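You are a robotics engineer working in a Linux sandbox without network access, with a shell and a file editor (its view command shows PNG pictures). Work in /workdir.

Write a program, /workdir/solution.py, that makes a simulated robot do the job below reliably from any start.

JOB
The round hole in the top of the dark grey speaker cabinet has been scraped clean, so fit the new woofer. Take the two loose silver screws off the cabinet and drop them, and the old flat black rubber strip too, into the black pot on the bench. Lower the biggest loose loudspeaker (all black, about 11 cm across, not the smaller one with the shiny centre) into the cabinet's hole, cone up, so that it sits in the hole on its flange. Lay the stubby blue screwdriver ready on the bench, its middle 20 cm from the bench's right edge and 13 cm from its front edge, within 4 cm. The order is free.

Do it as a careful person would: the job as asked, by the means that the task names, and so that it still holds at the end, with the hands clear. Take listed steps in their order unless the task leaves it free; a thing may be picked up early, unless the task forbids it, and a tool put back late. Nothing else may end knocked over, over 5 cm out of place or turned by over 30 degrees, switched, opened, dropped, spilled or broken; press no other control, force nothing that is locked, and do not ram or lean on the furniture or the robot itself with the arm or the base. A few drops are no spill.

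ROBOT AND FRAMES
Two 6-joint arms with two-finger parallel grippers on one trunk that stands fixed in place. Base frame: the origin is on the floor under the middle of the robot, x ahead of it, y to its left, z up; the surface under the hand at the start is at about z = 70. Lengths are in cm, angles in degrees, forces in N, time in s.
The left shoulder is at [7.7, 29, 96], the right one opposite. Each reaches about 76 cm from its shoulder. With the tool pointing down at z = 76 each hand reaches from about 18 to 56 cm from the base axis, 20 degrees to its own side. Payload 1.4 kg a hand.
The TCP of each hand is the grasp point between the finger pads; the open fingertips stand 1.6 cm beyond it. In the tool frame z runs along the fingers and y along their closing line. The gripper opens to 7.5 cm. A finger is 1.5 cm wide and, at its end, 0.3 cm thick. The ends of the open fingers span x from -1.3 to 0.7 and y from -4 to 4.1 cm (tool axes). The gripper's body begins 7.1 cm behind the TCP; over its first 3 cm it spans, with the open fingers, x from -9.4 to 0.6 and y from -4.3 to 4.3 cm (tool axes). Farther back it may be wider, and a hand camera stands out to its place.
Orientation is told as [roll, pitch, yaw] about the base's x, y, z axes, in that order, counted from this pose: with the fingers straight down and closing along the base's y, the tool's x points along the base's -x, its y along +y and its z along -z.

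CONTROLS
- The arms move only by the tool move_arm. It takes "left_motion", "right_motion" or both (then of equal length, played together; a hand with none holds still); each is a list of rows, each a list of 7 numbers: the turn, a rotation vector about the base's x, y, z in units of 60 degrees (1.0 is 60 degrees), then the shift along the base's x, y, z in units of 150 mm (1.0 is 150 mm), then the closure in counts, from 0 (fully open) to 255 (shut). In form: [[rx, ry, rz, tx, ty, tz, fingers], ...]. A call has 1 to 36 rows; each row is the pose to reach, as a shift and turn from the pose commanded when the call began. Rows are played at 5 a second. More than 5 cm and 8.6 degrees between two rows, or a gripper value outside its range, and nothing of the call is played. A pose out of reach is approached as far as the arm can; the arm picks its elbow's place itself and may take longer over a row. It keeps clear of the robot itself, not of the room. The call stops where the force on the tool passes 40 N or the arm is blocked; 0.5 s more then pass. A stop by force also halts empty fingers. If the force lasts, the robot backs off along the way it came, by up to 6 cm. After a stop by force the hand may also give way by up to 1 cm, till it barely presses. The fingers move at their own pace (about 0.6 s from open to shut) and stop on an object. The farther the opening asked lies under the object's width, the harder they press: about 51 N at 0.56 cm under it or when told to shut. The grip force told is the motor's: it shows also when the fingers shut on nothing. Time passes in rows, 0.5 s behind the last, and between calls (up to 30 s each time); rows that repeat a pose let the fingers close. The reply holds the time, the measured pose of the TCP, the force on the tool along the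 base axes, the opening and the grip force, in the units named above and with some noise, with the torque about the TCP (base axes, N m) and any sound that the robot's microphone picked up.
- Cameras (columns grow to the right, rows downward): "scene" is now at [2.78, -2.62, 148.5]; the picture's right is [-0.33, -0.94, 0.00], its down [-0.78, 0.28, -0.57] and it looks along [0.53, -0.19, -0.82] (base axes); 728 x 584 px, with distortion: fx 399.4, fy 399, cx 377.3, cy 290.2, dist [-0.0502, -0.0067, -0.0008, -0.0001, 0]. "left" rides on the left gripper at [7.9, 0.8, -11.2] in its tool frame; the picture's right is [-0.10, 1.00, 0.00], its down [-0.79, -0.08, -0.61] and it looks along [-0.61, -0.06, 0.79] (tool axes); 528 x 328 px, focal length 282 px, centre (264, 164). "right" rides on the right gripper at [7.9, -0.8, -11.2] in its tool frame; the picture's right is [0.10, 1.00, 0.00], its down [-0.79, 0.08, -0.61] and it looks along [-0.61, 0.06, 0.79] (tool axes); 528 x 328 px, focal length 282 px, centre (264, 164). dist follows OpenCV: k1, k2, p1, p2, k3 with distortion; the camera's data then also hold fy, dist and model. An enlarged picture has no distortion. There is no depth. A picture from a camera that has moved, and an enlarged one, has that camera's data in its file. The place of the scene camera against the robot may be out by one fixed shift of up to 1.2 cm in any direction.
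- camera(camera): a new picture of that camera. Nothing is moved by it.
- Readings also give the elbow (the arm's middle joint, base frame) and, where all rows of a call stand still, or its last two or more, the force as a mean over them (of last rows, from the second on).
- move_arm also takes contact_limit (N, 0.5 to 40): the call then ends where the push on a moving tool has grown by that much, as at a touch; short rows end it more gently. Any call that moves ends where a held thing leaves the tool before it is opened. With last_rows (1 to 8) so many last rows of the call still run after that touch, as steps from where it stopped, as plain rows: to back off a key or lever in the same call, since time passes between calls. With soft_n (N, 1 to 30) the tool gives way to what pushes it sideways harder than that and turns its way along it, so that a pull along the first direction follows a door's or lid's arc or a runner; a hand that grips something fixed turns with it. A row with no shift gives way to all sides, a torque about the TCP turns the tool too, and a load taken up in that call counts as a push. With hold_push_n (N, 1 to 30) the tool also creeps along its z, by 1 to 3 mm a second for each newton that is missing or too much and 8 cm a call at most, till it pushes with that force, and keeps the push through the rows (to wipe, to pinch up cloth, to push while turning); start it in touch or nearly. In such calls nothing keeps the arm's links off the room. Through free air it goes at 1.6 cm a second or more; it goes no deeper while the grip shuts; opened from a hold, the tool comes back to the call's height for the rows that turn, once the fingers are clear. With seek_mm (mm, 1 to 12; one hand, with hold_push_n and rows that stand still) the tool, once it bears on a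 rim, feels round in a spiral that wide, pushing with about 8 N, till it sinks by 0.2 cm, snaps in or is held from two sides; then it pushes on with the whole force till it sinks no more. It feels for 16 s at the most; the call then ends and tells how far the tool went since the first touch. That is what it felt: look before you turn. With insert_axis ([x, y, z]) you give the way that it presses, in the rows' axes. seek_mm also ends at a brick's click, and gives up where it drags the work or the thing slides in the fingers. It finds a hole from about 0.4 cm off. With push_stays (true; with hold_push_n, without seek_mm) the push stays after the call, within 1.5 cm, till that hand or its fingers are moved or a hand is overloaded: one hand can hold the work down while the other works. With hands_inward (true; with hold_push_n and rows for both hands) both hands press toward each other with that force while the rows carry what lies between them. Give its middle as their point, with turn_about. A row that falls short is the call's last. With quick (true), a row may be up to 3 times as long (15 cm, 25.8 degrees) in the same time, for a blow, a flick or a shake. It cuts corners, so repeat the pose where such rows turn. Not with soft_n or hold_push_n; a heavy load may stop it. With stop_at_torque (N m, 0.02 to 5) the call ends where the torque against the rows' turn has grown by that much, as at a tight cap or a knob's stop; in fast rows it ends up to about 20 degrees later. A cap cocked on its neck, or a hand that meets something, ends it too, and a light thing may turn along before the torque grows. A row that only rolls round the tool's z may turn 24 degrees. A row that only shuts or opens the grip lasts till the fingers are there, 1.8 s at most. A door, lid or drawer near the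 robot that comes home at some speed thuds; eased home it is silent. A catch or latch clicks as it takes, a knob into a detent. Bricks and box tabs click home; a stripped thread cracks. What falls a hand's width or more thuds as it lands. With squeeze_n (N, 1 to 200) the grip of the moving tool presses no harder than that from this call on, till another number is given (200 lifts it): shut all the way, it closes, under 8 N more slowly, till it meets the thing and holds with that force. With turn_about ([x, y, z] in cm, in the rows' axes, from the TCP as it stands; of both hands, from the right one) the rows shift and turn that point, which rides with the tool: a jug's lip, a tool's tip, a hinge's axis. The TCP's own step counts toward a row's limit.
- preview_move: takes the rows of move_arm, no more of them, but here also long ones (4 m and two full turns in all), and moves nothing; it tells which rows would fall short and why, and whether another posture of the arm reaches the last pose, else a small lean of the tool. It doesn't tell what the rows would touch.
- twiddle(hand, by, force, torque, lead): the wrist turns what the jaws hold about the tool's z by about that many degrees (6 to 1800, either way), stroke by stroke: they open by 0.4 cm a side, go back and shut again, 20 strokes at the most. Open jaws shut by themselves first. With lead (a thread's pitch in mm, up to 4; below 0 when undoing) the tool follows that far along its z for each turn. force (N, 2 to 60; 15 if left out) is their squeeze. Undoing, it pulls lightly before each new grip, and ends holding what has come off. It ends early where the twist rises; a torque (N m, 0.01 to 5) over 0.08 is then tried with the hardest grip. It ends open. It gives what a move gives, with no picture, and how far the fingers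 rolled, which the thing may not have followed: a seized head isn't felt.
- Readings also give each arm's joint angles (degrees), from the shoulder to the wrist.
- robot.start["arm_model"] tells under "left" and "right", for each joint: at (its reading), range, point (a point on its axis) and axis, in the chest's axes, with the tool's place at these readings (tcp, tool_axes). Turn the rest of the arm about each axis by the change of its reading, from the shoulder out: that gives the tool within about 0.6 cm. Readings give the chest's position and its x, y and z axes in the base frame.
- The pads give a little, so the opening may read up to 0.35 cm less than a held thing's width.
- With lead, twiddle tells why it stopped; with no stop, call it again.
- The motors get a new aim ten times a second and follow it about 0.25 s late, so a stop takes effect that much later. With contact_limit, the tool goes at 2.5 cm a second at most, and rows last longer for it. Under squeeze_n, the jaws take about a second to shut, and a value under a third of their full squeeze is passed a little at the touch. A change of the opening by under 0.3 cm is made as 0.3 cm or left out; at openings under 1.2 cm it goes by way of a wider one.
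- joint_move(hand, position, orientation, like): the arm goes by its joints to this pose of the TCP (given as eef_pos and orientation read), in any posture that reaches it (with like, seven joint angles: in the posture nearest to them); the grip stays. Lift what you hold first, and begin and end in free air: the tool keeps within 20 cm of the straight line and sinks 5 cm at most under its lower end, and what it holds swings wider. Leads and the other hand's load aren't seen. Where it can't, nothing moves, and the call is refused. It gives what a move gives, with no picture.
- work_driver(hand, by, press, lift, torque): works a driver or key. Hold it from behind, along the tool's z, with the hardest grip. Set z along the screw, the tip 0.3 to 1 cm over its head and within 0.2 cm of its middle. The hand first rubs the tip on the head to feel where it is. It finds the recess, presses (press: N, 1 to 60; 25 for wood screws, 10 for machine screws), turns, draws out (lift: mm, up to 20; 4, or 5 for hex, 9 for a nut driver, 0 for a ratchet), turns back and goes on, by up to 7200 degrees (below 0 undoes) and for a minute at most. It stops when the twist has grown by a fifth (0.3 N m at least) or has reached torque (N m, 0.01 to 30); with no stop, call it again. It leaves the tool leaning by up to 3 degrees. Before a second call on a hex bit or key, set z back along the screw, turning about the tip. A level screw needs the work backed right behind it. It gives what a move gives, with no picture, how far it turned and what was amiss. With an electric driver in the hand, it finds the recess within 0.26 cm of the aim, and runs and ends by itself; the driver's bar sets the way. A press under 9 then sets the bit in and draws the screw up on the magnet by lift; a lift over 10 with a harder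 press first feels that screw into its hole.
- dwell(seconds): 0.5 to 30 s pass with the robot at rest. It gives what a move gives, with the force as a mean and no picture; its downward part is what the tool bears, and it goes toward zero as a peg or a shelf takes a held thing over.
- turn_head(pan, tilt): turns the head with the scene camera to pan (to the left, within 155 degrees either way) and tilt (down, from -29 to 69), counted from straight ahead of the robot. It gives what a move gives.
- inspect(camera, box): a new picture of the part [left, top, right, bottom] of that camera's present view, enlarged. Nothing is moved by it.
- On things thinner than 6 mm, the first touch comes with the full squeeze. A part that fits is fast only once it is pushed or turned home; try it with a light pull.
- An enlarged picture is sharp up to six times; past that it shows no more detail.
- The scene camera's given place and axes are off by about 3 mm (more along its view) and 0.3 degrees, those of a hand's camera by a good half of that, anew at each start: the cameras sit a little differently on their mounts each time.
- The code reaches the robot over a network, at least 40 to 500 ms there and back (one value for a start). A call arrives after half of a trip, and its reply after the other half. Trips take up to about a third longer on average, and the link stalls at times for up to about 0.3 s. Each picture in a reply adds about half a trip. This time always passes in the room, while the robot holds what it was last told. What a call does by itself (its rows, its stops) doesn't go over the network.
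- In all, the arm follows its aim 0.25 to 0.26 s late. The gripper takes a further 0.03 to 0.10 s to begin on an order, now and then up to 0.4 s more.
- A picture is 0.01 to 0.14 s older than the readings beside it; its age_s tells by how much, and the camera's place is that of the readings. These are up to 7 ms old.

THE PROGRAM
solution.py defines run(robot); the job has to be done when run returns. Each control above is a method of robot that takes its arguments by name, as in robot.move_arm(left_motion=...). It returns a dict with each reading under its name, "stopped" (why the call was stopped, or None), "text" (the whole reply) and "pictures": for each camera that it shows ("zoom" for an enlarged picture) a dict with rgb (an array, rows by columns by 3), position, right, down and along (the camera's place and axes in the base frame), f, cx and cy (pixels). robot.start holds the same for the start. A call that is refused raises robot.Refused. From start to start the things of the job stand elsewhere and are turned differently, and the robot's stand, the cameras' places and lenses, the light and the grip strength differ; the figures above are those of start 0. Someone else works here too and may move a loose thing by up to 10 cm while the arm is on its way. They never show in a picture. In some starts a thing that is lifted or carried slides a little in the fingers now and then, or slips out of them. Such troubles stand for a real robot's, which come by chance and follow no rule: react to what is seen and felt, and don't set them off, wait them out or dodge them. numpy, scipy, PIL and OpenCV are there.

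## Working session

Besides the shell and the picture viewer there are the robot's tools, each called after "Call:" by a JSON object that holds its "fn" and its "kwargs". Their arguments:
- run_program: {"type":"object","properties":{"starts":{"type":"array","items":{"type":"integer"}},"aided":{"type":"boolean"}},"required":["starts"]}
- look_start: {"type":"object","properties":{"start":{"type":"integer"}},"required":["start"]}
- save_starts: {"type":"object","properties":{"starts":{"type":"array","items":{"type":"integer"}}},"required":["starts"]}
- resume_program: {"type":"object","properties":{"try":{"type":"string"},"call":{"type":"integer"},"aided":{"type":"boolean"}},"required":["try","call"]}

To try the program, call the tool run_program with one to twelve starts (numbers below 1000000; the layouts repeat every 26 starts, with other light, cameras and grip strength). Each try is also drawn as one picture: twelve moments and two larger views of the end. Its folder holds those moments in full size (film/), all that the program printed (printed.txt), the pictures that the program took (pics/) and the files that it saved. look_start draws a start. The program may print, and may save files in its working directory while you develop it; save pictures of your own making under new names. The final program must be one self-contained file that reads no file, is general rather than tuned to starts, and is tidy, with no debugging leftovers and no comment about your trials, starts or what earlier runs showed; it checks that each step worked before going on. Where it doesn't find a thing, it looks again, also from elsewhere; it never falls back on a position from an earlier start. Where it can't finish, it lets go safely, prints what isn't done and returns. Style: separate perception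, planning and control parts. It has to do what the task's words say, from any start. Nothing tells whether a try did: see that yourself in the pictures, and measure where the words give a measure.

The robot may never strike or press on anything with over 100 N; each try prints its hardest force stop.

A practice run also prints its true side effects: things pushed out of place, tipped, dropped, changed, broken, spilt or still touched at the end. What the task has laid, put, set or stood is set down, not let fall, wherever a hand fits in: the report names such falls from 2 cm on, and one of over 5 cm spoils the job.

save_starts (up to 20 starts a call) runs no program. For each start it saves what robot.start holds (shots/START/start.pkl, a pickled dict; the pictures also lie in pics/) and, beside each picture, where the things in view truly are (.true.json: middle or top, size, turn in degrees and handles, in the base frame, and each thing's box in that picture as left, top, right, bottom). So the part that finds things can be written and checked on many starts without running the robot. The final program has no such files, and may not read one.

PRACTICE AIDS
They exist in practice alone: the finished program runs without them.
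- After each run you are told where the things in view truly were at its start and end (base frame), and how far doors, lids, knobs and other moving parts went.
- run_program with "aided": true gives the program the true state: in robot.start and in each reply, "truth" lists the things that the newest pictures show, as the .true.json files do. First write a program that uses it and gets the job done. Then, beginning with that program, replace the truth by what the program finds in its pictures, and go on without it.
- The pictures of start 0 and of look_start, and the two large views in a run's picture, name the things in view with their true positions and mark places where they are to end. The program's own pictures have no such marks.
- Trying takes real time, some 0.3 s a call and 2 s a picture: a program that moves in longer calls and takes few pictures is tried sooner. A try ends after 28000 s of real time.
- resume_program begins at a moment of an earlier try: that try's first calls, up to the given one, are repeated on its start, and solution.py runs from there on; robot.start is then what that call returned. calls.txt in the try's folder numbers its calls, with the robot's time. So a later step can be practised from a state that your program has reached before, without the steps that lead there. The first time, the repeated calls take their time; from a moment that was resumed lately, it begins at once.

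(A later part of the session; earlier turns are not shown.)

```bash
cd /workdir; cat src/3_planning.py src/4_control.py
```

```text
# --------------------------------------------------------------------------
# Planning: from poses of things to poses and paths of a hand
# --------------------------------------------------------------------------

SCREW_GAP, STRIP_GAP, WOOFER_GAP, DRIVER_GAP, FULL_GAP = 2.6, 3.8, 2.8, 6.4, 7.5
FINGER_CORNER = np.array([0.6, 0.0, 1.6])    # the lowest point of leaning fingers
CLEAR_SIGHT = turn("y", -19) @ UP            # from the hand's camera past the fingertips
SECOND_GRASP = 30.0                          # the cost of setting a thing down and taking it anew
WOOFER_SOLIDS = [(circle(EAR_RADIUS, 12), 0.5), (circle(MAGNET_RADIUS, 8) - WOOFER_HEIGHT * UP, 0.5)]


@dataclass
class Scene:
    """The bench, and the poses of the things as last seen."""
    bench: Bench = field(default_factory=Bench)
    poses: dict = field(default_factory=dict)

    def in_front(self, points, margin=1.0):
        """Which points are over the uncluttered part of the bench, in front of the cabinet."""
        return (((self.poses["cabinet"].p - points) @ heading(self.bench.yaw) > 8 + 2 * margin)
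                & self.bench.holds(points, margin))

    def free_spots(self):
        """Points of the bench where there is room to set a thing down."""
        spots = np.array(list(product(range(28, 55, 4), range(-40, 41, 5), [BENCH_Z])))
        things = [block for name, block in self.blocks().items() if name in self.poses]
        return spots[self.in_front(spots, 7) & np.all([thing.distance(spots) > 9 for thing in things], axis=0)]

    def edge_area(self, edge):
        """The middle and the reach of the area in which an edge of the bench is looked for."""
        cabinet = Pose.level(self.poses["cabinet"].p, self.bench.yaw)
        return (cabinet.apply((-45, 15, 0)), 26) if edge == "front edge" else (cabinet.apply((-25, -22, 0)), 20)

    def blocks(self):
        shapes = {"pot": ((0, 0, 0), (0, 0), POT_RING + 0.2),
                  "woofer": ((0, 0, 0), (0, 0), EAR_RADIUS),
                  "screwdriver": ((0, 0, DRIVER_RADIUS), (3.1, 0), DRIVER_RADIUS),
                  "cabinet": ((np.mean(CABINET_X), 0, 0), (np.ptp(CABINET_X) / 2, CABINET_HALF_WIDTH), 0)}
        blocks = {name: Block(self.poses[name] @ Pose.level(top), half_size, radius)
                  for name, (top, half_size, radius) in shapes.items() if name in self.poses}
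        blocks["plate"] = PLATE
        blocks["trunk"] = Block(Pose.level((-2, 0, 170)), (7, 7))
        blocks["bench"] = Block(Pose.level((0, 0, BENCH_Z)), radius=200)
        if "cabinet" in self.poses:
            cabinet = self.poses["cabinet"]
            for x, y in CABINET_FEET:
                blocks["foot", x, y] = Block(cabinet @ Pose.level((x, y, FOOT_HEIGHT)), radius=FOOT_RADIUS)
            back = at_height(cabinet.p + 42 * heading(self.bench.yaw), BENCH_Z + 10)
            blocks["back of the bench"] = Block(Pose.level(back, self.bench.yaw), (50, 100))
        return blocks


@dataclass
class Space:
    """The room that an arm has. Its fingers and load may come near the blocks named in touching."""
    hand: str
    blocks: dict
    gap: float
    touching: tuple = ()
    load: tuple = ()

    def clearances(self, angles):
        """How far the arm, and the fingers with their load, are from the nearest block."""
        joints, tool = skeleton(self.hand, angles)
        fingers = finger_solids(tool, self.gap) + [(tool.apply(points), radius) for points, radius in self.load]
        least = []
        for solids, ignored in ((arm_solids(joints, tool), ()), (fingers, self.touching)):
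            points = np.vstack([points for points, _ in solids])
            radii = np.concatenate([np.full(len(points), radius) for points, radius in solids])
            least.append(min((block.distance(points) - radii).min()
                             for name, block in self.blocks.items() if name not in ignored))
        return np.array(least)

    def strain(self, *poses):
        """A cost that grows as the poses come near joint limits and obstacles; infinite beyond them."""
        postures = list(takewhile(lambda angles: joint_margin(angles) > 2, (posture(self.hand, pose) for pose in poses)))
        if len(postures) < len(poses):
            return np.inf
        margin = min(map(joint_margin, postures))
        arm, fingers = np.min([self.clearances(angles) for angles in postures], axis=0)
        return 10 / min(margin, 20) + 2 / min(arm, 4) + 0.7 / min(fingers, 2) if min(arm, fingers) > 0.1 else np.inf

    def burden(self, angles):
        """A cost that grows once the load is so far out that it bends the wrist's soft joint too much."""
        joints, tool = skeleton(self.hand, angles)
        lever = (tool.apply(self.load[0][0].mean(0)) - joints[2]) @ heading(angles[0])
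        return max(0, lever - 19) ** 2 / 8

    def route(self, start, goal):
        """Tool poses from start to goal, straight in the joints or by way of one other posture.

        A load is kept as level as can be.
        """
        ends = np.array([posture(self.hand, start), posture(self.hand, goal)])
        first, last = map(self.clearances, ends)
        detours = np.random.default_rng(0).normal(0, 1, (150, 6)) * np.linspace(0, 45, 150)[:, None] * (1, 1, 1, 1, 1, 0)
        best, least = None, np.inf
        for via in (ends.mean(0) + detours).clip(*(JOINT_LIMITS + (6, -6)).T):
            cost = length(ends - via).sum() / 100
            if cost < least:
                postures = np.vstack([np.linspace(ends[0], via, 10)[:-1], np.linspace(via, ends[1], 10)])
                path = [skeleton(self.hand, angles)[1] for angles in postures]
                if self.load:
                    path = [unrolled(pose) for pose in path]
                    postures = [posture(self.hand, pose) for pose in path]
                    cost += (3 * max(abs(pose.R[2, 2]) for pose in path) + max(0, -min(map(joint_margin, postures)))
                             + max(map(self.burden, postures)) / 40 + max(pose.p[2] for pose in path) / 25)
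                for angles, pose in zip(postures, path):
                    wanted = np.minimum(first + 0.3 * length(pose.p - start.p), last + 0.3 * length(pose.p - goal.p))
                    if cost < least:
                        cost += np.sum((wanted.clip(max=4.5) - self.clearances(angles)).clip(0) ** 2)
                if cost < least:
                    best, least = path, cost
        return best[1:-1] + [goal]


def cheapest(options, what):
    """The plan of least cost among (cost, plan) pairs."""
    cost, plan = min(options, key=lambda option: option[0], default=(np.inf, None))
    if not np.isfinite(cost):
        raise Failed(f"no way to {what}")
    return plan


def tool_at(point, axes, tool_point=FINGERTIP):
    """The tool pose that brings one of its points to point."""
    return Pose(point - axes @ tool_point, axes)


def viewing(point, axes, distance):
    return tool_at(point, axes, CAMERA + distance * CLEAR_SIGHT)


def unrolled(pose):
    """The pose rolled about the fingers till its x is level."""
    return pose @ Pose.level((0, 0, 0), wrap(bearing((pose.R[2, 1], -pose.R[2, 0])), 180))


def backed_off(pose, distance):
    return pose.shifted(-distance * pose.R[:, 2])


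def parking(hand):
    return Pose(np.array([15.0, 52.0 * SIDE[hand], 104.0]), tool_axes(68 * SIDE[hand], 22))


def facing(hand, point):
    return bearing(point - shoulder(hand))


def plan_overlook(scene, hand, point, azimuth, distance):
    """A pose from which the hand's camera looks at point as steeply as the arm allows."""
    space = Space(hand, scene.blocks(), SCREW_GAP)
    poses = {lean: viewing(point, tool_axes(azimuth, lean), distance) for lean in range(20, 65, 5)}
    return cheapest(((space.strain(pose) + lean / 20, pose) for lean, pose in poses.items()), "look closely")


def plan_look_down(scene, point):
    """A hand, and a pose from which its camera looks down at point, the picture's long side along x."""
    def options():
        for hand, azimuth, lean, distance in product(SIDE, range(0, 360, 15), (-15, 0), (26, 32)):
            pose = viewing(point, tool_axes(azimuth, lean), distance)
            cost = Space(hand, scene.blocks(), 0.0).strain(pose) + lean / 15 - distance / 6 - 4 * abs(pose.R[0, 1])
            yield cost, (hand, pose)

    return cheapest(options(), "look at the bench")


def screw_grasp(screw, axes):
    """Fingers on both sides of the head, their corner just above the ground."""
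    if screw.upright:
        return tool_at(screw.head + 0.45 * at_height(axes[:, 2], 0) - 0.9 * UP, axes, FINGER_CORNER)
    return tool_at(screw.head, axes, FINGER_CORNER - (0.35, 0, 0.3))


def screw_options(scene, screw, others):
    """Costs of the hands and their axes for taking a screw."""
    blocks = scene.blocks() | {other: Block(Pose.level(other.head), radius=0.4) for other in others}
    for hand in SIDE:
        dropping, space = drop_cost(scene, hand), Space(hand, blocks, SCREW_GAP, ("cabinet", "bench"))
        for skew, lean in product(range(-40, 41, 10), range(2, 71, 3)):
            grasp = screw_grasp(screw, tool_axes(facing(hand, screw.head) + skew, lean))
            yield dropping + space.strain(grasp, grasp.shifted(3 * UP)) + lean / 15 + abs(skew) / 50, (hand, grasp.R)


def strip_options(scene, strip):
    """Costs of the hands and their poses in the strip's frame."""
    for hand in SIDE:
        dropping, space = drop_cost(scene, hand), Space(hand, scene.blocks(), STRIP_GAP, ("bench",))
        for end, lean, along in product((0, 180), range(-30, 31, 10), (-1, 0, 1)):
            grip = tool_at(np.array([along, 0, 0]), tool_axes(end, lean))
            grasp = strip @ grip
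            strain = space.strain(grasp, viewing(strip.p, grasp.R, 23))
            yield dropping + strain + abs(lean + 10) / 30 + abs(along), (hand, grip)


def over_pot(pot, axes):
    return tool_at(pot.p + 7 * UP - 6 * at_height(axes[:, 2], 0), axes)


def drop_options(scene, hand):
    """Costs and tool axes for letting something go in the pot's mouth."""
    pot, space = scene.poses["pot"], Space(hand, scene.blocks(), 2.0, ("pot",))
    for skew, lean in product(range(-45, 46, 15), range(20, 51, 5)):
        axes = tool_axes(facing(hand, pot.p) + skew, lean)
        strain = space.strain(over_pot(pot, axes), tool_at(pot.p - 2 * UP, axes))
        yield strain + abs(lean - 30) / 30 + abs(skew) / 100, axes


def drop_cost(scene, hand):
    return min(cost for cost, _ in drop_options(scene, hand)) + length(scene.poses["pot"].p - shoulder(hand)) / 20


def ear_grip(ear, skew, lean, roll):
    """The tool in the woofer's frame, one finger above an ear and one below."""
    return tool_at(WOOFER_RADIUS * heading(ear) - 0.12 * UP, tool_axes(ear + 180 + skew, lean, roll), (-0.3, 0, 0.7))


def woofer_in_hand(skew, roll):
    """The woofer in the tool's frame, once the fingers have drawn its flange flat between them."""
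    return ear_grip(0, skew, 90, roll).inverse().shifted(0.35 * UP)


def woofer_load(skew, roll):
    return tuple((woofer_in_hand(skew, roll).apply(points), radius) for points, radius in WOOFER_SOLIDS)


def woofer_view(woofer, grasp):
    """A pose behind and above the grasp from which the hand's camera sees the whole flange."""
    dip = Rotation.from_rotvec(30 * unit(np.cross(UP, grasp.R[:, 2])), degrees=True).as_matrix()
    return viewing(woofer.p, dip @ grasp.R, 31)


def seating_options(scene, hand, skew, roll):
    """Costs and tool poses that hold the woofer in the hole, its far side on the panel."""
    cabinet = scene.poses["cabinet"]
    space = Space(hand, scene.blocks(), 1.0, ("cabinet", "woofer"))
    loaded = replace(space, load=woofer_load(skew, roll))
    for azimuth, lean in product(range(-120, 121, 5), (80, 83, 86)):
        seat = tool_at(cabinet.p + 0.9 * UP, tool_axes(azimuth, lean, roll), woofer_in_hand(skew, roll).p)
        strain = space.strain(seat, seat.shifted(10 * UP), backed_off(seat, 3))
        if np.isfinite(strain):
            yield strain + loaded.burden(posture(hand, seat)) + (86 - lean) / 10, seat


def coming_from(start, hand, options):
    """The options, each dearer by how far the joints have to turn from start."""
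    return [(cost + length(posture(hand, pose) - posture(hand, start)) / 100, pose) for cost, pose in options]


def woofer_options(scene, woofer):
    """Costs of the ways to pinch the woofer; very dear where the hand can't go on to seat it."""
    for hand, skew, roll in product(SIDE, range(-30, 31, 10), (-90, 90)):
        space, seats = Space(hand, scene.blocks(), WOOFER_GAP, ("woofer",)), None
        for ear, lean, slant in product(range(0, 360, 90), range(50, 81, 5), (0, 0.4)):
            grip, lift = ear_grip(ear, skew, lean, roll), UP + slant * heading(0)
            grasp = woofer @ grip
            strain = space.strain(grasp, backed_off(grasp, 3), woofer_view(woofer, grasp),
                                  grasp.shifted(5 * lift), grasp.shifted(10 * lift))
            if np.isfinite(strain):
                seats = list(seating_options(scene, hand, skew, roll)) if seats is None else seats
                seating = min((cost for cost, _ in coming_from(grasp, hand, seats)), default=SECOND_GRASP)
                yield (seating + strain + ((80 - lean) / 15) ** 2 + (skew / 20) ** 2 + 5 * slant,
                       (hand, grip, skew, roll, lift))


def laying_options(space, thing, grip, spot):
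    """Costs and poses at spot for a thing that was taken, with grip, from the pose thing."""
    for spin in range(-180, 180, 15):
        pose = Pose.level(at_height(spot, thing.p[2]), thing.yaw + spin)
        yield space.strain(pose @ grip, (pose @ grip).shifted(6 * UP), backed_off(pose @ grip, 3)) + abs(spin) / 400, pose


def screwdriver_options(scene, screwdriver, goal):
    """Costs of the hands and their poses in the screwdriver's frame, for taking it and laying it at goal."""
    for hand, end, lean, cant in product(SIDE, (0, 180), range(-30, 31, 15), range(-20, 21, 10)):
        grip = tool_at(np.array([DRIVER_HANDLE, 0, 0]), turn("x", cant) @ tool_axes(end, lean), (-0.3, 0, 0.7))
        grasp = screwdriver @ grip
        space = Space(hand, scene.blocks(), DRIVER_GAP, ("bench", "screwdriver"))
        cost = space.strain(grasp, viewing(screwdriver.p, grasp.R, 22)) + abs(lean + 5) / 50 + abs(cant) / 20
        if np.isfinite(cost):
            yield cost + min(cost for cost, _ in laying_options(space, screwdriver, grip, goal)), (hand, grip)
# --------------------------------------------------------------------------
# Control: moving the arms and taking pictures
# --------------------------------------------------------------------------

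ROW_SHIFT, ROW_TURN, MOST_ROWS = 3.6, 7.0, 36
FRICTION_LAG = np.array([0.21, 0.62, 0.25, 0.23, 0.25, 0.27])    # by how much each joint trails its aim


class Arm:
    """One arm. Steps are reckoned from where it is, so what its soft joints sag stays made up for."""

    def __init__(self, rig, hand):
        self.rig, self.hand = rig, hand
        self.asked_gap = FULL_GAP
        self.held_width = None
        self.lag = np.zeros(6)

    @property
    def pose(self):
        readings = self.rig.readings
        return Pose(np.array(readings[self.hand + "_eef_pos"], float),
                    turn("xyz", readings[self.hand + "_orientation"]) @ tool_axes(0, 0))

    @property
    def gap(self):
        return self.rig.readings[self.hand + "_finger_gap"]

    def solids(self):
        joints, _ = skeleton(self.hand, posture(self.hand, self.pose))
        return (finger_solids(self.pose, self.gap) + arm_solids(joints, self.pose)
                + [(np.array([joints[0] - 5 * UP, joints[1]]), 6.0)])

    def play(self, steps, **options):
        closure = 255 * (1 - self.asked_gap / FULL_GAP)
        rows = [[*map(float, step / (60, 60, 60, 15, 15, 15)), closure] for step in steps]
        stopped = self.rig.call("move_arm", **{self.hand + "_motion": rows}, **options)["stopped"]
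        if self.held_width and self.gap < 0.4 * self.held_width:
            self.held_width = None
            raise Failed("it slipped out of the fingers")
        if stopped:
            raise Failed(f"the {self.hand} arm was stopped: {stopped}")

    def follow(self, path, pace=1.0):
        """Pass through the poses, easing in and out of each call."""
        path = [self.pose, *path]
        steps = np.array([here.step_to(there) for here, there in zip(path, path[1:])])
        rows = np.cumsum(np.r_[0, np.maximum(length(steps[:, :3]) / ROW_TURN, length(steps[:, 3:]) / ROW_SHIFT)])

        def pose_at(row):
            share, index = np.modf(np.interp(row, rows, np.linspace(0, len(steps) - 1e-9, len(rows))))
            return path[int(index)].moved(share * steps[int(index)])

        stops = np.linspace(0, rows[-1], int(rows[-1] / 24) + 2)
        for first, last in zip(stops, stops[1:]):
            count = min(int(np.pi / 2 * (last - first) / pace) + 3, MOST_ROWS)
            eased = (1 - np.cos(np.linspace(0, np.pi, count + 1))) / 2
            self.lead([pose_at(row) for row in first + (last - first) * eased])

    def lead(self, poses):
        """One call from the first pose through the others, each joint aimed ahead by its friction."""
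        postures = [posture(self.hand, pose) for pose in poses]
        lags = [self.lag]
        for change in np.diff(postures, axis=0):
            lags.append((lags[-1] + (2 * change).clip(-0.6, 0.6)).clip(-FRICTION_LAG, FRICTION_LAG))
        start, *aims = (skeleton(self.hand, angles + lag - self.lag)[1] for angles, lag in zip(postures, lags))
        expected = posture(self.hand, self.pose) + postures[-1] - postures[0]
        self.play([start.step_to(aim) for aim in aims])
        self.lag = (lags[-1] + expected - posture(self.hand, self.pose)).clip(-FRICTION_LAG, FRICTION_LAG)

    def shift(self, vector, pace=0.4):
        self.follow([self.pose.shifted(vector)], pace)

    def settle(self, goal, tolerance, tries=4):
        """Work off what friction has left between the tool and goal."""
        for _ in range(tries):
            error = self.pose.step_to(goal)
            if length(error[3:]) < tolerance and length(error[:3]) < 3:
                break
            self.follow([self.pose.moved(0.7 * error)], 0.4)

    def move(self, goal, tolerance, pace=0.4, tries=4):
        self.follow([goal], pace)
        self.settle(goal, tolerance, tries)

    def touch(self):
        """Creep down till the fingers, or what they hold, rest on something."""
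        self.play(np.zeros((14, 6)), hold_push_n=2, insert_axis=[0, 0, -1])

    def open(self, gap):
        self.asked_gap, self.held_width = gap, None
        self.play(np.zeros((2, 6)))

    def grip(self, thinnest, thickest):
        """Shut the fingers on something of the given width."""
        self.asked_gap = 0.0
        self.play(np.zeros((3, 6)))
        if not thinnest <= self.gap <= thickest:
            raise Failed(f"the fingers shut to {self.gap} cm")
        self.held_width = self.gap


class Rig:
    """The robot with its arms, cameras and latest readings."""

    def __init__(self, robot):
        self.robot, self.readings = robot, dict(robot.start)
        self.arms = {hand: Arm(self, hand) for hand in SIDE}
        self.wide_views = {}

    def call(self, control, **arguments):
        try:
            reply = getattr(self.robot, control)(**arguments)
        except self.robot.Refused as refusal:
            raise Failed(f"{control} was refused: {refusal}") from refusal
        self.readings.update(reply)
        return reply

    def turn_head(self, pan, tilt):
        if length(np.subtract(self.readings["head pan, tilt"], (pan, tilt))) > 1:
            self.call("turn_head", pan=pan, tilt=tilt)
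            self.wide_views.pop("scene", None)

    def mount(self, camera):
        return self.arms[camera].pose if camera in self.arms else Pose.level((0, 0, 0))

    def view(self, camera, picture, enlarged):
        if camera in self.arms:
            return View(camera, picture, self.arms[camera].solids()[:3] + [(PLATE_POINTS, 0.5)], (3.0, 1.5))
        solids = [solid for arm in self.arms.values() for solid in arm.solids()]
        return View(camera, picture, solids + [(PLATE_POINTS, 1.0)], (0.3, 0.7 if enlarged else 0.01))

    def look(self, camera):
        view = self.view(camera, self.call("camera", camera=camera)["pictures"][camera], enlarged=False)
        self.wide_views[camera] = view, self.mount(camera)
        return view

    def look_closely(self, camera, point, reach):
        """An enlarged view of what lies within reach of point."""
        if camera not in self.wide_views:
            self.look(camera)
        wide, mount = self.wide_views[camera]
        point = mount.apply(self.mount(camera).local(point))
        half = wide.size * np.clip(reach * wide.scale(point) / wide.size[1], 1 / 12, 1 / 2)
        middle = np.nan_to_num(wide.project(point)).clip(half, wide.size - half)
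        box = [int(edge) for edge in (*(middle - half), *(middle + half))]
        return self.view(camera, self.call("inspect", camera=camera, box=box)["pictures"]["zoom"], enlarged=True)
```

```bash
cd /workdir; cat src/5_skills.py src/6_job.py; cat dev/hook.py dev/build.sh
```

```text
# --------------------------------------------------------------------------
# Skills: getting about and looking round
# --------------------------------------------------------------------------

AHEAD = Pose.level((45, 0, BENCH_Z))
HEAD_TURNS = ((0, 54), (-35, 60), (35, 60))                     # counted from straight across the bench
BLIND_SPOTS = np.array([(26, y, BENCH_Z) for y in (-5, -47, -25, 18)])   # behind the plate for the head
ON_BENCH = {"woofer": WOOFER, "screwdriver": DRIVER, "strip": STRIP}


class Worker:
    """The robot, together with what it knows of the scene."""

    def __init__(self, robot):
        self.rig, self.scene = Rig(robot), Scene()

    def travel(self, arm, goal, pace=1.0, load=()):
        """Bring an arm to goal, the other one parked."""
        self.park(but=arm)
        arm.follow(Space(arm.hand, self.scene.blocks(), arm.gap, load=load).route(arm.pose, goal), pace)

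    def park(self, but=None):
        for arm in self.rig.arms.values():
            if arm is not but and length(arm.pose.p - parking(arm.hand).p) > 5:
                arm.follow(Space(arm.hand, self.scene.blocks(), arm.gap).route(arm.pose, parking(arm.hand)))

    def views(self):
        """Views of the bench: from the head with the arms parked, then from the hands."""
        self.park()
        for pan, tilt in HEAD_TURNS:
            self.rig.turn_head(self.scene.bench.yaw + pan, tilt)
            yield self.rig.look("scene")
        if "cabinet" in self.scene.poses:
            for spot in BLIND_SPOTS:
                hand, pose = plan_look_down(self.scene, spot)
                if not self.rig.arms[hand].held_width:
                    self.rig.arms[hand].open(0.0)
                    self.travel(self.rig.arms[hand], pose)
                    yield self.rig.look(hand)

    def survey(self, *wanted):
        """Note where things are, from as many views as it takes to see the wanted ones. Returns the names seen."""
        seen = set(self.scene.bench.edges) - set(wanted)
        for view in self.views():
            seen |= {name for name in ("pot", "cabinet") if name not in seen and self.note(name, view)}
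            if "cabinet" in self.scene.poses:
                seen |= {name for name in ON_BENCH if name not in seen and self.note(name, view)}
                seen |= {name for name in EDGES if name not in seen and self.note_edge(name, view, seen)}
            if seen.issuperset(wanted):
                return seen
        raise Failed("can't find the " + " and the ".join(set(wanted) - seen))

    def note(self, name, view):
        if name == "pot":
            pose = find_ring(view, POT, POT_RING, AHEAD, 60)
        elif name == "cabinet":
            pose = self.find_cabinet(view)
        else:
            pose = self.find_thing(ON_BENCH[name], view)
        if pose:
            if not self.scene.poses:
                self.scene.bench.yaw = bench_yaw(view, pose.p)
            self.scene.poses[name] = Pose.level(pose.p, pose.yaw)
        return bool(pose)

    def note_edge(self, name, view, seen):
        """Where the screwdriver shows too, the edge is reckoned from it, so that the camera's error drops out."""
        bench, (middle, reach) = self.scene.bench, self.scene.edge_area(name)
        edge = find_edge(view, middle, bench.inward(name), reach)
        if edge:
            if view.camera == "scene":
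                bench.yaw = wrap(edge.yaw - EDGES[name])
            driver = "screwdriver" in seen and confirm(view, DRIVER, self.scene.poses["screwdriver"].p)
            bench.edges[name] = edge.p + (self.scene.poses["screwdriver"].p - driver.p if driver else 0)
        return bool(edge)

    def find_cabinet(self, view):
        hole = find_ring(view, HOLE, HOLE_RING, AHEAD, 60)
        close = hole and self.rig.look_closely(view.camera, hole.p, 13)
        hole = hole and fit_ring(close, hole, HOLE_RING)
        return hole and Pose.level(hole.p, cabinet_yaw(close, hole.p))

    def find_thing(self, pattern, view):
        """The pose of a thing on the bench that also stands up to a closer look, or None."""
        for rough in islice(find_on_bench(view, pattern, AHEAD.p, 50, self.scene.in_front), 3):
            pose = confirm(self.rig.look_closely(view.camera, rough.p, 10), pattern, rough.p)
            if pose:
                return Pose(at_height(pose.p, pattern.z), pose.R)
        return None
# --------------------------------------------------------------------------
# The job
# --------------------------------------------------------------------------

SCREW_COUNT = 2
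DRIVER_PLACE, DRIVER_TOLERANCE = {"front edge": 13.0, "right edge": 20.0}, 2.0


class Step:
    """A step of the job: a thing is taken and put in its place until a look shows that it is done."""
    name = aim = ""
    attempts = 4

    def __init__(self, worker):
        self.worker, self.rig, self.scene = worker, worker.rig, worker.scene
        self.arm, self.failures = None, 0
        self.origin, self.grip = None, None     # where the thing was taken from, and the tool's pose in its frame

    def finish(self):
        """Tells whether the step is done in the end."""
        for attempt in range(self.attempts + 1):
            try:
                if self.done():
                    return True
                if attempt < self.attempts:
                    self.take()
                    self.deliver()
            except Failed as trouble:
                print(f"{self.name}: {trouble}")
                self.failures += 1
                self.let_go()
            self.arm = None
        return False

    def deliver(self):
        for _ in range(2):
            try:
                return self.put()
            except Failed as trouble:
                if not self.arm.held_width:
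                    raise
                print(f"{self.name}: {trouble}")
                self.arm.shift(7 * UP)
        return self.put()

    def let_go(self):
        """Leave the hand empty and clear, whatever it was doing."""
        for _ in range(3):
            with suppress(Failed):
                if self.arm and self.arm.held_width:
                    self.set_down()
                elif self.arm:
                    self.withdraw()
                return

    def choose(self, options):
        """The best way to take the thing; after repeated failures, one of the next best."""
        chance, spread = np.random.default_rng(self.failures), 2.0 * (self.failures > 1)
        return cheapest(((cost + spread * chance.random(), way) for cost, way in options), "reach it")

    def close_in(self, pattern, distance):
        """Look at the thing with the hand's camera, and return the grasp as that camera sees it."""
        known = self.scene.poses[self.name]
        self.worker.travel(self.arm, viewing(known.p, (known @ self.grip).R, distance))
        for seen in find_on_bench(self.rig.look(self.arm.hand), pattern, known.p, 4.5):
            spin = wrap(seen.yaw - known.yaw, pattern.period)
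            if abs(spin) < 15:
                self.origin = Pose.level(seen.p, known.yaw + spin)
                return self.origin @ self.grip
        raise Failed("it is not where it was")

    def use(self, hand, gap):
        self.arm = self.rig.arms[hand]
        self.arm.open(gap)
        return self.arm

    def withdraw(self):
        self.arm.open(max(self.arm.asked_gap, min(self.arm.gap + 1, FULL_GAP)))
        self.arm.follow([backed_off(self.arm.pose, 3), backed_off(self.arm.pose, 4).shifted(3 * UP)], 0.4)

    def space(self):
        return Space(self.arm.hand, self.scene.blocks(), self.arm.gap + 2, ("bench", self.name))

    def resting_options(self):
        return [(cost + length(spot - self.origin.p) / 20, pose) for spot in self.scene.free_spots()
                for cost, pose in laying_options(self.space(), self.origin, self.grip, spot)]

    def set_down(self):
        self.lay(cheapest(self.resting_options(), "set it down"))

    def lay(self, pose):
        arm = self.arm
        self.worker.travel(arm, (pose @ self.grip).shifted(6 * UP), 0.7)
        arm.move((pose @ self.grip).shifted(2 * UP), 0.3)
        arm.touch()
        arm.open(arm.gap + 2)
        self.scene.poses[self.name] = pose
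        arm.shift(7 * UP, 0.3)


class IntoPot(Step):
    """Something is dropped into the pot. It counts once the fingers have let it go inside the rim."""
    dropped = 0
    pot_lost = False

    def put(self):
        arm = self.arm
        if self.pot_lost:
            self.worker.survey("pot")
        pot, axes = self.scene.poses["pot"], cheapest(drop_options(self.scene, arm.hand), "reach the pot")
        self.worker.travel(arm, over_pot(pot, axes))
        for height in (3, -2):
            pot = fit_ring(self.rig.look(arm.hand), pot, POT_RING, reach=4.5)
            self.pot_lost = not pot
            if self.pot_lost:
                raise Failed("the pot is not where it was")
            arm.move(tool_at(pot.p + height * UP, axes), 0.5, tries=2)
        arm.open(arm.gap + 1.5)
        self.dropped += 1
        arm.shift(9 * UP)


class Screws(IntoPot):
    name, aim, attempts = "screw", "both screws in the pot", 7
    loose = ()

    def done(self):
        self.worker.survey("pot", "cabinet")
        cabinet = self.scene.poses["cabinet"]
        self.loose = screws_on_cabinet(self.rig.look_closely("scene", cabinet.p, 13), cabinet)
        if not self.loose and self.dropped < SCREW_COUNT:
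            raise Failed("can't find a screw")
        return not self.loose

    def take(self):
        screw, *others = self.loose
        cabinet = self.scene.poses["cabinet"]
        hand, axes = self.choose(screw_options(self.scene, screw, others))
        arm = self.use(hand, SCREW_GAP)
        self.worker.travel(arm, plan_overlook(self.scene, hand, (cabinet.p + screw.head) / 2, bearing(axes[:, 2]), 28))
        on_cabinet = cabinet.local(screw.head)
        seen = fit_ring(self.rig.look_closely(hand, cabinet.p, 9), cabinet, HOLE_RING, reach=4.5)
        if not seen:
            raise Failed("the cabinet is not where it was")
        head = seen.apply(on_cabinet)
        if screw.upright:
            arm.move(viewing(head, axes, 16.5), 0.4)
            view = self.rig.look_closely(hand, head, 3)
            head = sight_screw(view, head, 1.5)
            if head is None:
                raise Failed("it is not where it was")
            seen = seen @ Pose.level((0, 0, 0), bearing(seen.local(head)) - bearing(on_cabinet))
            head = view.origin + unit(head - view.origin) * length(seen.apply(on_cabinet) - view.origin)
        grasp = screw_grasp(replace(screw, head=head), axes)
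        if screw.upright:
            arm.move(backed_off(grasp, 2).shifted(0.7 * UP), 0.2)
            arm.move(grasp, 0.15, pace=0.15)
        else:
            arm.move(grasp.shifted(1.5 * UP), 0.15)
            arm.touch()
        arm.grip(0.08, 1.6)
        self.origin = Pose.level(at_height(head, BENCH_Z + 0.3))
        self.grip = Pose(at_height(grasp.p - head, -(axes @ FINGER_CORNER)[2]), axes)
        arm.shift(4 * UP - 3 * axes[:, 2])


class Strip(IntoPot):
    name, aim = "strip", "the rubber strip in the pot"

    def done(self):
        return self.name not in self.worker.survey("pot", *([] if self.dropped else [self.name]))

    def take(self):
        strip = self.scene.poses[self.name]
        hand, self.grip = self.choose(strip_options(self.scene, strip))
        arm = self.use(hand, STRIP_GAP)
        arm.move(self.close_in(STRIP, 23).shifted(2 * UP), 0.3)
        arm.touch()
        arm.grip(0.08, 1.8)
        arm.shift(6 * UP)


class Woofer(Step):
    name, aim = "woofer", "the woofer in the cabinet's hole"
    skew = roll = 0
    released = False

    def done(self):
        if self.released:
            self.released = False
            self.worker.park()
            cabinet = self.scene.poses["cabinet"]
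            seen = fit_woofer(self.rig.look_closely("scene", cabinet.p, 11), cabinet.shifted(0.3 * UP), tilt_doubt=4)
            if seen and length(seen.p - cabinet.p) < 1.5 and seen.tilt < 5:
                return True
        self.worker.survey("cabinet", self.name)
        return False

    def take(self):
        woofer = self.origin = self.scene.poses[self.name]
        hand, self.grip, self.skew, self.roll, lift = self.choose(woofer_options(self.scene, woofer))
        arm = self.use(hand, WOOFER_GAP)
        self.worker.travel(arm, woofer_view(woofer, woofer @ self.grip))
        seen = seek_woofer(self.rig.look_closely(hand, woofer.p, 11), woofer, yaw_reach=12)
        if not seen:
            raise Failed("it is not where it was")
        grasp = tool_at(arm.pose.p, woofer.R, seen.local(arm.pose.p)) @ self.grip    # any tilt seen is the hand's own
        self.worker.travel(arm, backed_off(grasp, 3), 0.6)
        arm.settle(backed_off(grasp, 3), 0.3)
        arm.move(grasp, 0.3, pace=0.2, tries=2)
        arm.grip(0.08, 0.8)
        arm.shift(13 * lift, 0.3)
        del self.scene.poses[self.name]

    def sight(self):
        """The woofer's pose for the head camera. It may have swivelled between the fingers."""
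        tool = self.arm.pose
        view = self.rig.look_closely("scene", tool.apply(woofer_in_hand(self.skew, self.roll).p), 11)
        for swivel in (0, -25, 25, -50, 50, -75, 75):
            felt = tool @ woofer_in_hand(self.skew + swivel, self.roll)
            seen = fit_woofer(view, felt, yaw_reach=15, tilt_doubt=4)
            if seen:
                self.skew += swivel - wrap(seen.yaw - felt.yaw)
                return seen
        raise Failed("it can't be seen in the fingers")

    def put(self):
        arm, hole = self.arm, self.scene.poses["cabinet"].p
        for _ in range(2):
            skew = self.skew
            seats = seating_options(self.scene, arm.hand, skew, self.roll)
            seat = cheapest(coming_from(arm.pose, arm.hand, seats), "seat it from this grasp")
            self.worker.travel(arm, seat.shifted(12 * UP), 0.5, woofer_load(skew, self.roll))
            arm.move(seat.shifted(9 * UP), 0.7, pace=0.3)
            seen = self.sight()
            if abs(self.skew - skew) < 15:
                break
        for height in (6.5, 3.5, 1.2):
            arm.move(tool_at(hole + height * UP, seat.R, arm.pose.local(seen.p)), 0.4, pace=0.2, tries=1)
            seen = self.sight()
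            if length(seen.p - hole - height * UP) > 2:
                raise Failed("it does not go down into the hole")
        self.release()
        self.released = True

    def release(self):
        """Lower the hand till it bears no weight, and slide the fingers off the ear."""
        arm = self.arm
        arm.shift(-3.2 * UP, 0.15)
        arm.open(1.3)
        back = -unit(at_height(arm.pose.R[:, 2], 0))
        arm.shift(4 * back, 0.08)
        arm.shift(6 * UP + back)

    def set_down(self):
        """Stand the woofer where it is easy to take to the cabinet."""
        def options():
            places = sorted(self.resting_options(), key=lambda option: option[0])
            for cost, pose in takewhile(lambda option: np.isfinite(option[0]), places[:60:3]):
                yield cost + min((cost for cost, _ in woofer_options(self.scene, pose)), default=2 * SECOND_GRASP), pose

        arm, pose = self.arm, cheapest(options(), "set it down")
        self.worker.travel(arm, (pose @ self.grip).shifted(10 * UP), 0.5, woofer_load(self.skew, self.roll))
        arm.move((pose @ self.grip).shifted(3.5 * UP), 1.0, pace=0.2, tries=1)
        self.scene.poses[self.name] = pose
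        self.release()


class Screwdriver(Step):
    name, aim = "screwdriver", "the screwdriver in its place on the bench"

    def done(self):
        self.worker.survey(*EDGES, self.name)
        return length((self.scene.poses[self.name].p - self.scene.bench.point(DRIVER_PLACE))[:2]) < DRIVER_TOLERANCE

    def take(self):
        driver = self.scene.poses[self.name]
        hand, self.grip = self.choose(screwdriver_options(self.scene, driver, self.scene.bench.point(DRIVER_PLACE)))
        arm = self.use(hand, DRIVER_GAP)
        grasp = self.close_in(DRIVER, 22)
        arm.move(backed_off(grasp, 4), 0.3)
        arm.move(backed_off(grasp, 0.5), 0.5, pace=0.2, tries=1)
        arm.touch()
        arm.shift(0.5 * UP)
        arm.grip(2.2, 4.2)
        del self.scene.poses[self.name]
        arm.shift(7 * UP)

    def put(self):
        goal = self.scene.bench.point(DRIVER_PLACE)
        self.lay(cheapest(laying_options(self.space(), self.origin, self.grip, goal), "lay it in its place"))


def run(robot):
    worker = Worker(robot)
    steps = [step(worker) for step in (Screws, Strip, Woofer, Screwdriver)]
    for _ in range(2):
        steps = [step for step in steps if not step.finish()]
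    with suppress(Failed):
        worker.park()
    for step in steps:
        print("Not done:", step.aim)
# ---- development hook
import sys as _sys, functools as _ft, time as _time
_sys.path.insert(0,'/workdir/dev')
np.set_printoptions(precision=2,suppress=True,linewidth=200)
_log=open('log.txt','w'); _n=[0]; _T={}; _rig=[None]
def _p(*a): print(*a,file=_log,flush=True)
def _f(x):
    if isinstance(x,Pose): return f'<{x.p} y{x.yaw:.0f} t{x.tilt:.1f}>'
    if isinstance(x,Pattern): return [k for k,v in globals().items() if isinstance(v,Pattern) and v.probes is x.probes][0]
    if isinstance(x,View): return x.camera
    if isinstance(x,Screw): return f'S{x.head}{x.upright}'
    if isinstance(x,(list,tuple)): return '('+' '.join(map(_f,x))+')'
    if isinstance(x,np.ndarray) and x.shape==(3,3): return f'az{bearing(x[:,2]):.0f}/{np.degrees(np.arccos(np.clip(-x[2,2],-1,1))):.0f}'
    if isinstance(x,float): return f'{x:.2f}'
    return str(x) if x is None or isinstance(x,(str,int,np.ndarray,np.bool_)) else '.'
def _wrap(f,name):
    @_ft.wraps(f)
    def g(*a,**k):
        if name.startswith('Worker'): _p('##',name)
        try: r=f(*a,**k)
        except Failed as e: _p('  !!',name,e); raise
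        if hasattr(r,'__next__') and not name.startswith('Worker'): _S.clear(); r=list(r); _p('  ',name,_f(a[1]),'->',len(r),_f(r[:3]),np.array(_S[:3])); return iter(r)
        if not name.startswith('Worker'): _p('  ',name,_f(a),'->',_f(r))
        return r
    return g
for _k in list(globals()):
    if _k.startswith(('plan_','find_','sight_','screws_on')) or _k in('fit_ring','fit_woofer','bench_yaw','confirm'): globals()[_k]=_wrap(globals()[_k],_k)
for _C in (Step,IntoPot,Screws,Strip,Woofer,Screwdriver):
  for _k,_v in list(vars(_C).items()):
    if _k in('done','take','put','let_go','set_down','release'): setattr(_C,_k,_wrap(_v,'Worker.'+_C.__name__+'.'+_k))
_fin=Step.finish
def _finish(self):
    r=_fin(self); b=self.scene.bench
    _p('#### FINISHED',self.name,r,self.rig.readings['time_s'],'goal',b.point(DRIVER_PLACE) if len(b.edges)==2 else None,'yaw',b.yaw); return r
Step.finish=_finish
_S=[]
_ch=cheapest
def cheapest(o,what):
    o=list(o); _p('   plan',what,_f(min(o,key=lambda x:x[0],default=None))); return _ch(o,what)
_run=run
def run(robot):
    try: _run(robot)
    except SystemExit: print('CUT')
_call=Rig.call
def _c(self,control,**a):
    if _n[0]>420: raise SystemExit
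    _rig[0]=self; _n[0]+=1; r=_call(self,control,**a)
    if control=='move_arm':
        h='left' if 'left_motion' in a else 'right'; P=self.arms[h].pose; m=a[h+'_motion']
        _p(f'   [{_n[0]}] {h[0]} {len(m)}r',np.array(m[-1][3:6])*15,'->',P.p,_f(P.R),'F',r[h+'_ft_force'],'gap',r[h+'_finger_gap'],r['stopped'] or '',*[k for k in a if 'motion' not in k],*[l for l in r['text'].split('\n') if 'sound' in l.lower()])
    else:
        _p(f'   [{_n[0]}]',control,a.get('camera',''))
        for t in r.get('truth') or []:
            if any(w in t['name'] for w in('screw','strip','four-inch','pot','subwoofer')) and 'centre' in t:
                v=(t['centre'],t.get('yaw'),t.get('tilt'))
                if v not in _T.setdefault(t['name'],[v]): _p('       TRUE',t['name'],*v)
                _T[t['name']].append(v)
    return r
Rig.call=_c
#!/bin/bash
# build.sh [hook.py] : joins the parts; with a hook, appends it for development
cd /workdir; python3 - "$@" <<'P'
import glob,sys
s='\n\n'.join(open(f).read() for f in sorted(glob.glob('src/[0-9]*.py')))
open('dev/main.py','w').write(s)
if sys.argv[1:]: s=s.replace('        yield Pose(weight.sum(0)','        _S.append(scores[k, i, j]); yield Pose(weight.sum(0)')
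open('solution.py','w').write(s+''.join('\n\n'+open(f).read() for f in sys.argv[1:]))
P
```

```bash
cd /workdir; cat dev/lg.sh dev/pic.py dev/mont.py dev/rep.py dev/sub.py dev/truth.py; ls runs | tail -12; ls runs/022_start57 runs/022_start57/film
```

```text
#!/bin/bash
# lg.sh run_dir pattern nth lines
awk -v p="$2" -v n="${3:-1}" '$0~p{c++} c>=n' /workdir/runs/$1/log.txt | grep -v "\] camera\|\] inspect\|turn_head" | head -${4:-30} | sed 's/  */ /g; s/\[ /[/g; s/ \]/]/g' | cut -c1-${5:-170}
import sys,glob,re,os
# pic.py run call... -> picture files of these calls
d='/workdir/runs/'+sys.argv[1]
calls=[int(n) for n in re.findall(r'^   \[(\d+)\] (?:camera|inspect)',open(d+'/log.txt').read(),re.M)]
pics=sorted((f for f in glob.glob(d+'/pics/*.png') if not os.path.basename(f).startswith('000')),key=lambda f:int(os.path.basename(f).split('_')[0]))
assert len(calls)==len(pics),(len(calls),len(pics))
print(*[pics[calls.index(int(c))] for c in sys.argv[2:]])
import sys,cv2,numpy as np
# mont.py out cols width gamma files...
out,cols,w,g=sys.argv[1],int(sys.argv[2]),int(sys.argv[3]),float(sys.argv[4])
ims=[]
for f in sys.argv[5:]:
    i=cv2.imread(f); i=cv2.resize(i,(w,int(i.shape[0]*w/i.shape[1])),interpolation=cv2.INTER_AREA if w<i.shape[1] else cv2.INTER_CUBIC)
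    i=(255*(i/255.)**g).astype(np.uint8)
    cv2.putText(i,f.replace('runs/','').replace('pics/','')[-34:],(4,14),0,.45,(0,255,255),1); ims.append(i)
while len(ims)%cols: ims.append(np.zeros((2,w,3),np.uint8))
rows=[]
for k in range(0,len(ims),cols):
    r=ims[k:k+cols]; h=max(i.shape[0] for i in r)
    rows.append(np.hstack([np.pad(i,((0,h-i.shape[0]),(0,0),(0,0))) for i in r]))
cv2.imwrite(out,np.vstack(rows))
import sys,glob,re; sys.path.insert(0,'/workdir/dev')
import numpy as np
from truth import full
np.set_printoptions(precision=1,suppress=True)
for d in sorted(glob.glob(f'/workdir/runs/{sys.argv[1]}_*'),key=lambda d:int(d.split('start')[1])):
    s=int(d.split('start')[1]); F=full(s); L=open(d+'/log.txt').read()
    g=re.findall(r'goal \[(.*?)\]',L); calls=re.findall(r'^   \[(\d+)\]',L,re.M)[-1]
    seq=''.join({'Screws':'s','Strip':'t','Woofer':'W','Screwdriver':'D'}[x] for x in re.findall(r'## Worker\.(\w+)\.take',L))
    print(s,f'L{s%26}',calls,seq,'true goal',F['goal'][:2],'est',g and (np.array(g[-1].split(),float)-F['goal'])[:2],'hole',F['hole'][:2])
import glob
def sub(f,*pairs):
    f=glob.glob(f'/workdir/src/{f}*.py')[0] if len(str(f))<3 else f
    s=open(f).read()
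    for a,b in pairs:
        assert s.count(a)==1,(f,a[:60],s.count(a)); s=s.replace(a,b)
    open(f,'w').write(s)
def put(f,start,new):
    "replace the top-level (or same-indent) definition beginning with start"
    import re
    f=glob.glob(f'/workdir/src/{f}*.py')[0]; s=open(f).read(); assert s.count('\n'+start)==1,(f,start,s.count('\n'+start))
    i=s.index('\n'+start)+1; ind=len(start)-len(start.lstrip())
    m=re.compile(r'\n\n+(?= {0,%d}\S)'%ind).search(s,i); j=m.start() if m else len(s.rstrip())
    open(f,'w').write(s[:i]+new.strip('\n')+s[j:])
import json,glob,pickle
def truth(s):
    T={}
    for f in glob.glob(f'/workdir/shots/{s}/pics/*.true.json'):
        for t in json.load(open(f))['things']:
            T.setdefault(t['name'],t)
    return T
if __name__=='__main__':
    names={}
    for s in range(26):
        for n,t in truth(s).items(): names.setdefault(n,[]).append((s,t))
    for n,l in names.items():
        print('==',n,len(l))
        for s,t in l:
            print('  ',s,t.get('centre',t.get('top')),t.get('size'),t.get('yaw'),t.get('tilt'),t.get('foot_top_z'),t.get('handles',''))
import numpy as np
def full(s):
    "true places of layout s%26"
    T=truth(s%26); yaw=-45. if s%26==2 else 0.
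    c,n=np.cos(np.radians(yaw)),np.sin(np.radians(yaw)); R=np.array([[c,-n,0],[n,c,0],[0,0,1]])
    if 'repair bench top' in T: o=np.array(T['repair bench top']['top'])-R@[56.5,34.8,70]
    elif 'iron socket switch' in T: o=np.array(T['iron socket switch']['centre'])-R@[22.2,-10,61.1]
    else: o=np.array(T['round woofer hole']['top'])-R@[63.8,-8.7,82.3]
    f=lambda p:R@p+o
    g=lambda n:(np.array(T[n]['centre']),T[n]['yaw']) if n in T else None
    return dict(yaw=yaw,hole=f([63.8,-8.7,86.9]),cab=f([65.7,-7.3,86.9]),screws=[f([61.2,-1.8,87.6]),f([65.7,.2,87.6])],corner=f([21,-27.2,70]),goal=f([34,-7.2,70]),
      woofer=g('new four-inch woofer'),strip=g('black rubber strip'),driver=g('stubby screwdriver'),pot=g('low black pot'),f=f)
def which(start):
    best=None
    for s in range(26):
        S=pickle.load(open(f'/workdir/shots/{s}/start.pkl','rb'))
        d=sum(np.abs(np.array(S[k])-start[k]).sum() for k in ('left_eef_pos','right_eef_pos'))
        if 'truth' in start: d=np.abs(np.array([t for t in start['truth'] if 'strip' in t['name']][0]['centre'])-full(s)['strip'][0]).sum()
        if best is None or d<best[0]: best=(d,s)
    return best[1]
021_start53
021_start54
021_start56
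021_start64
022_start54
022_start57
022_start59
022_start60
022_start61
022_start62
022_start68
022_start69
runs/022_start57:
calls.txt
film
film.png
log.txt
pics
printed.txt
solution.py

runs/022_start57/film:
00_0s.png
01_73s.png
02_116s.png
03_200s.png
04_359s.png
05_426s.png
06_523s.png
07_570s.png
08_671s.png
09_784s.png
10_811s.png
11_868s.png
```

```bash
cd /workdir; grep -n -m1 "shut to" runs/022_start57/log.txt; grep -B28 -A14 -m1 "shut to" runs/022_start57/log.txt | cut -c1-170
```

```text
56:  !! Worker.Screws.take the fingers shut to 0.0 cm
   find_on_bench DRIVER -> 1 (<[ 45.91 -12.67  71.95] y-65 t0.0>) [0.97]
   confirm (scene DRIVER [ 45.86 -12.87  71.95]) -> <[ 45.91 -12.67  71.95] y-65 t0.0>
   find_edge (scene [ 42.91 -25.3   86.66] [-0.  1.  0.] 20) -> <[ 45.73 -22.05  70.  ] y90 t0.0>
   find_on_bench DRIVER -> 1 (<[ 45.91 -12.67  71.95] y-65 t0.0>) [0.97]
   confirm (scene DRIVER [ 45.86 -12.87  71.95]) -> <[ 45.91 -12.67  71.95] y-65 t0.0>
   [9] inspect scene
   find_screws (scene <[69.82 -1.89 86.66] y36 t0.0> 10.50 .) -> (S[69.67  5.55 87.96]True S[65.21  3.59 87.96]True)
   screws_on_cabinet (scene <[67.9  -3.29 86.66] y36 t0.0>) -> (S[69.67  5.55 87.96]True S[65.21  3.59 87.96]True)
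## Worker.Screws.take
   plan reach it (9.19 (left az-21/53))
   [10] l 2r [0. 0. 0.] -> [ 14.77  51.89 104.12] az69/22 F [0.6, 1.8, 1.3] gap 2.64 
   plan look closely (3.35 <[58.75  4.98 98.23] y159 t140.0>)
   plan_overlook (. left [68.78  1.13 87.31] -21.01 28) -> <[58.75  4.98 98.23] y159 t140.0>
   [11] l 36r [ 44.05 -47.14  -6.4 ] -> [58.83  5.18 98.3 ] az-21/40 F [-5.1, 2.4, -1.7] gap 2.64 
   [12] camera left
   [13] inspect left
   fit_ring (left <[67.9  -3.29 86.66] y36 t0.0> 5.50) -> <[68.4  -3.65 86.91] y36 t5.3>
   [14] l 14r [ 9.68  0.95 -4.53] -> [68.25  5.64 93.73] az-21/53 F [-9.1, 3.0, -2.3] gap 2.64 
   [15] inspect left
   sight_screw (left [70.08  5.06 88.97] 1.50) -> [70.39  5.77 88.75]
   [16] l 5r [ 0.21  0.87 -1.73] -> [68.43  6.57 90.38] az-21/53 F [2.0, -2.9, -0.1] gap 2.64 
   [17] l 3r [-0.03 -0.07  0.56] -> [68.58  6.52 91.09] az-21/53 F [2.6, -0.6, -1.3] gap 2.64 
   [18] l 9r [ 1.29 -0.6  -2.89] -> [70.05  5.92 89.86] az-21/54 F [-7.1, 3.3, -1.1] gap 2.64 
   [19] l 3r [-0.16 -0.11 -0.41] -> [69.97  5.93 89.47] az-21/53 F [-6.6, 2.8, 0.7] gap 2.64 
   [20] l 3r [-0.12 -0.05 -0.29] -> [69.81  5.93 89.11] az-21/53 F [-6.2, 1.9, 0.3] gap 2.64 
   [21] l 3r [0.13 0.   0.84] -> [69.97  5.9  89.09] az-21/53 F [4.0, -2.0, -0.1] gap 2.64 
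   [22] l 3r [-0.04  0.05  0.13] -> [70.01  5.87 89.1 ] az-21/53 F [6.9, -2.2, 0.9] gap 2.64 
   [23] l 3r [0. 0. 0.] -> [69.83  5.93 88.73] az-21/53 F [0.5, -1.0, -0.3] gap 0.0 
  !! Worker.Screws.take the fingers shut to 0.0 cm
## Worker.Step.let_go
   [24] l 2r [0. 0. 0.] -> [69.84  5.89 88.77] az-21/53 F [6.5, -2.5, 0.7] gap 0.99 
   [25] l 10r [-2.87  1.23  5.71] -> [66.87  7.06 93.6 ] az-21/52 F [0.1, 0.2, -2.8] gap 0.99 
## Worker.Screws.done
   [26] l 36r [-52.09  44.82  10.36] -> [ 15.15  52.27 105.56] az69/23 F [1.4, 1.6, 1.4] gap 0.99 
   [27] camera scene
       TRUE old screw [70.4, 3.0, 87.1] 134.0 80
   fit_ring (scene <[52.26 28.42 78.5 ] y0 t0.0> 5.10) -> <[52.24 28.39 78.5 ] y-0 t0.4>
   find_ring (scene POT 5.10 <[45.  0. 70.] y0 t0.0> 60) -> <[52.24 28.39 78.5 ] y-0 t0.4>
   fit_ring (scene <[67.77 -3.21 86.9 ] y0 t0.0> 5.50) -> <[67.78 -3.17 86.9 ] y0 t0.8>
   find_ring (scene HOLE 5.50 <[45.  0. 70.] y0 t0.0> 60) -> <[67.78 -3.17 86.9 ] y0 t0.8>
   [28] inspect scene
   fit_ring (scene <[67.78 -3.17 86.9 ] y0 t0.8> 5.50) -> <[67.76 -3.27 86.79] y-0 t0.5>
   find_on_bench WOOFER -> 2 (<[31.05 -2.55 74.8 ] y0 t0.0> <[51.63 28.28 74.8 ] y0 t0.0>) [0.95 0.63]
```

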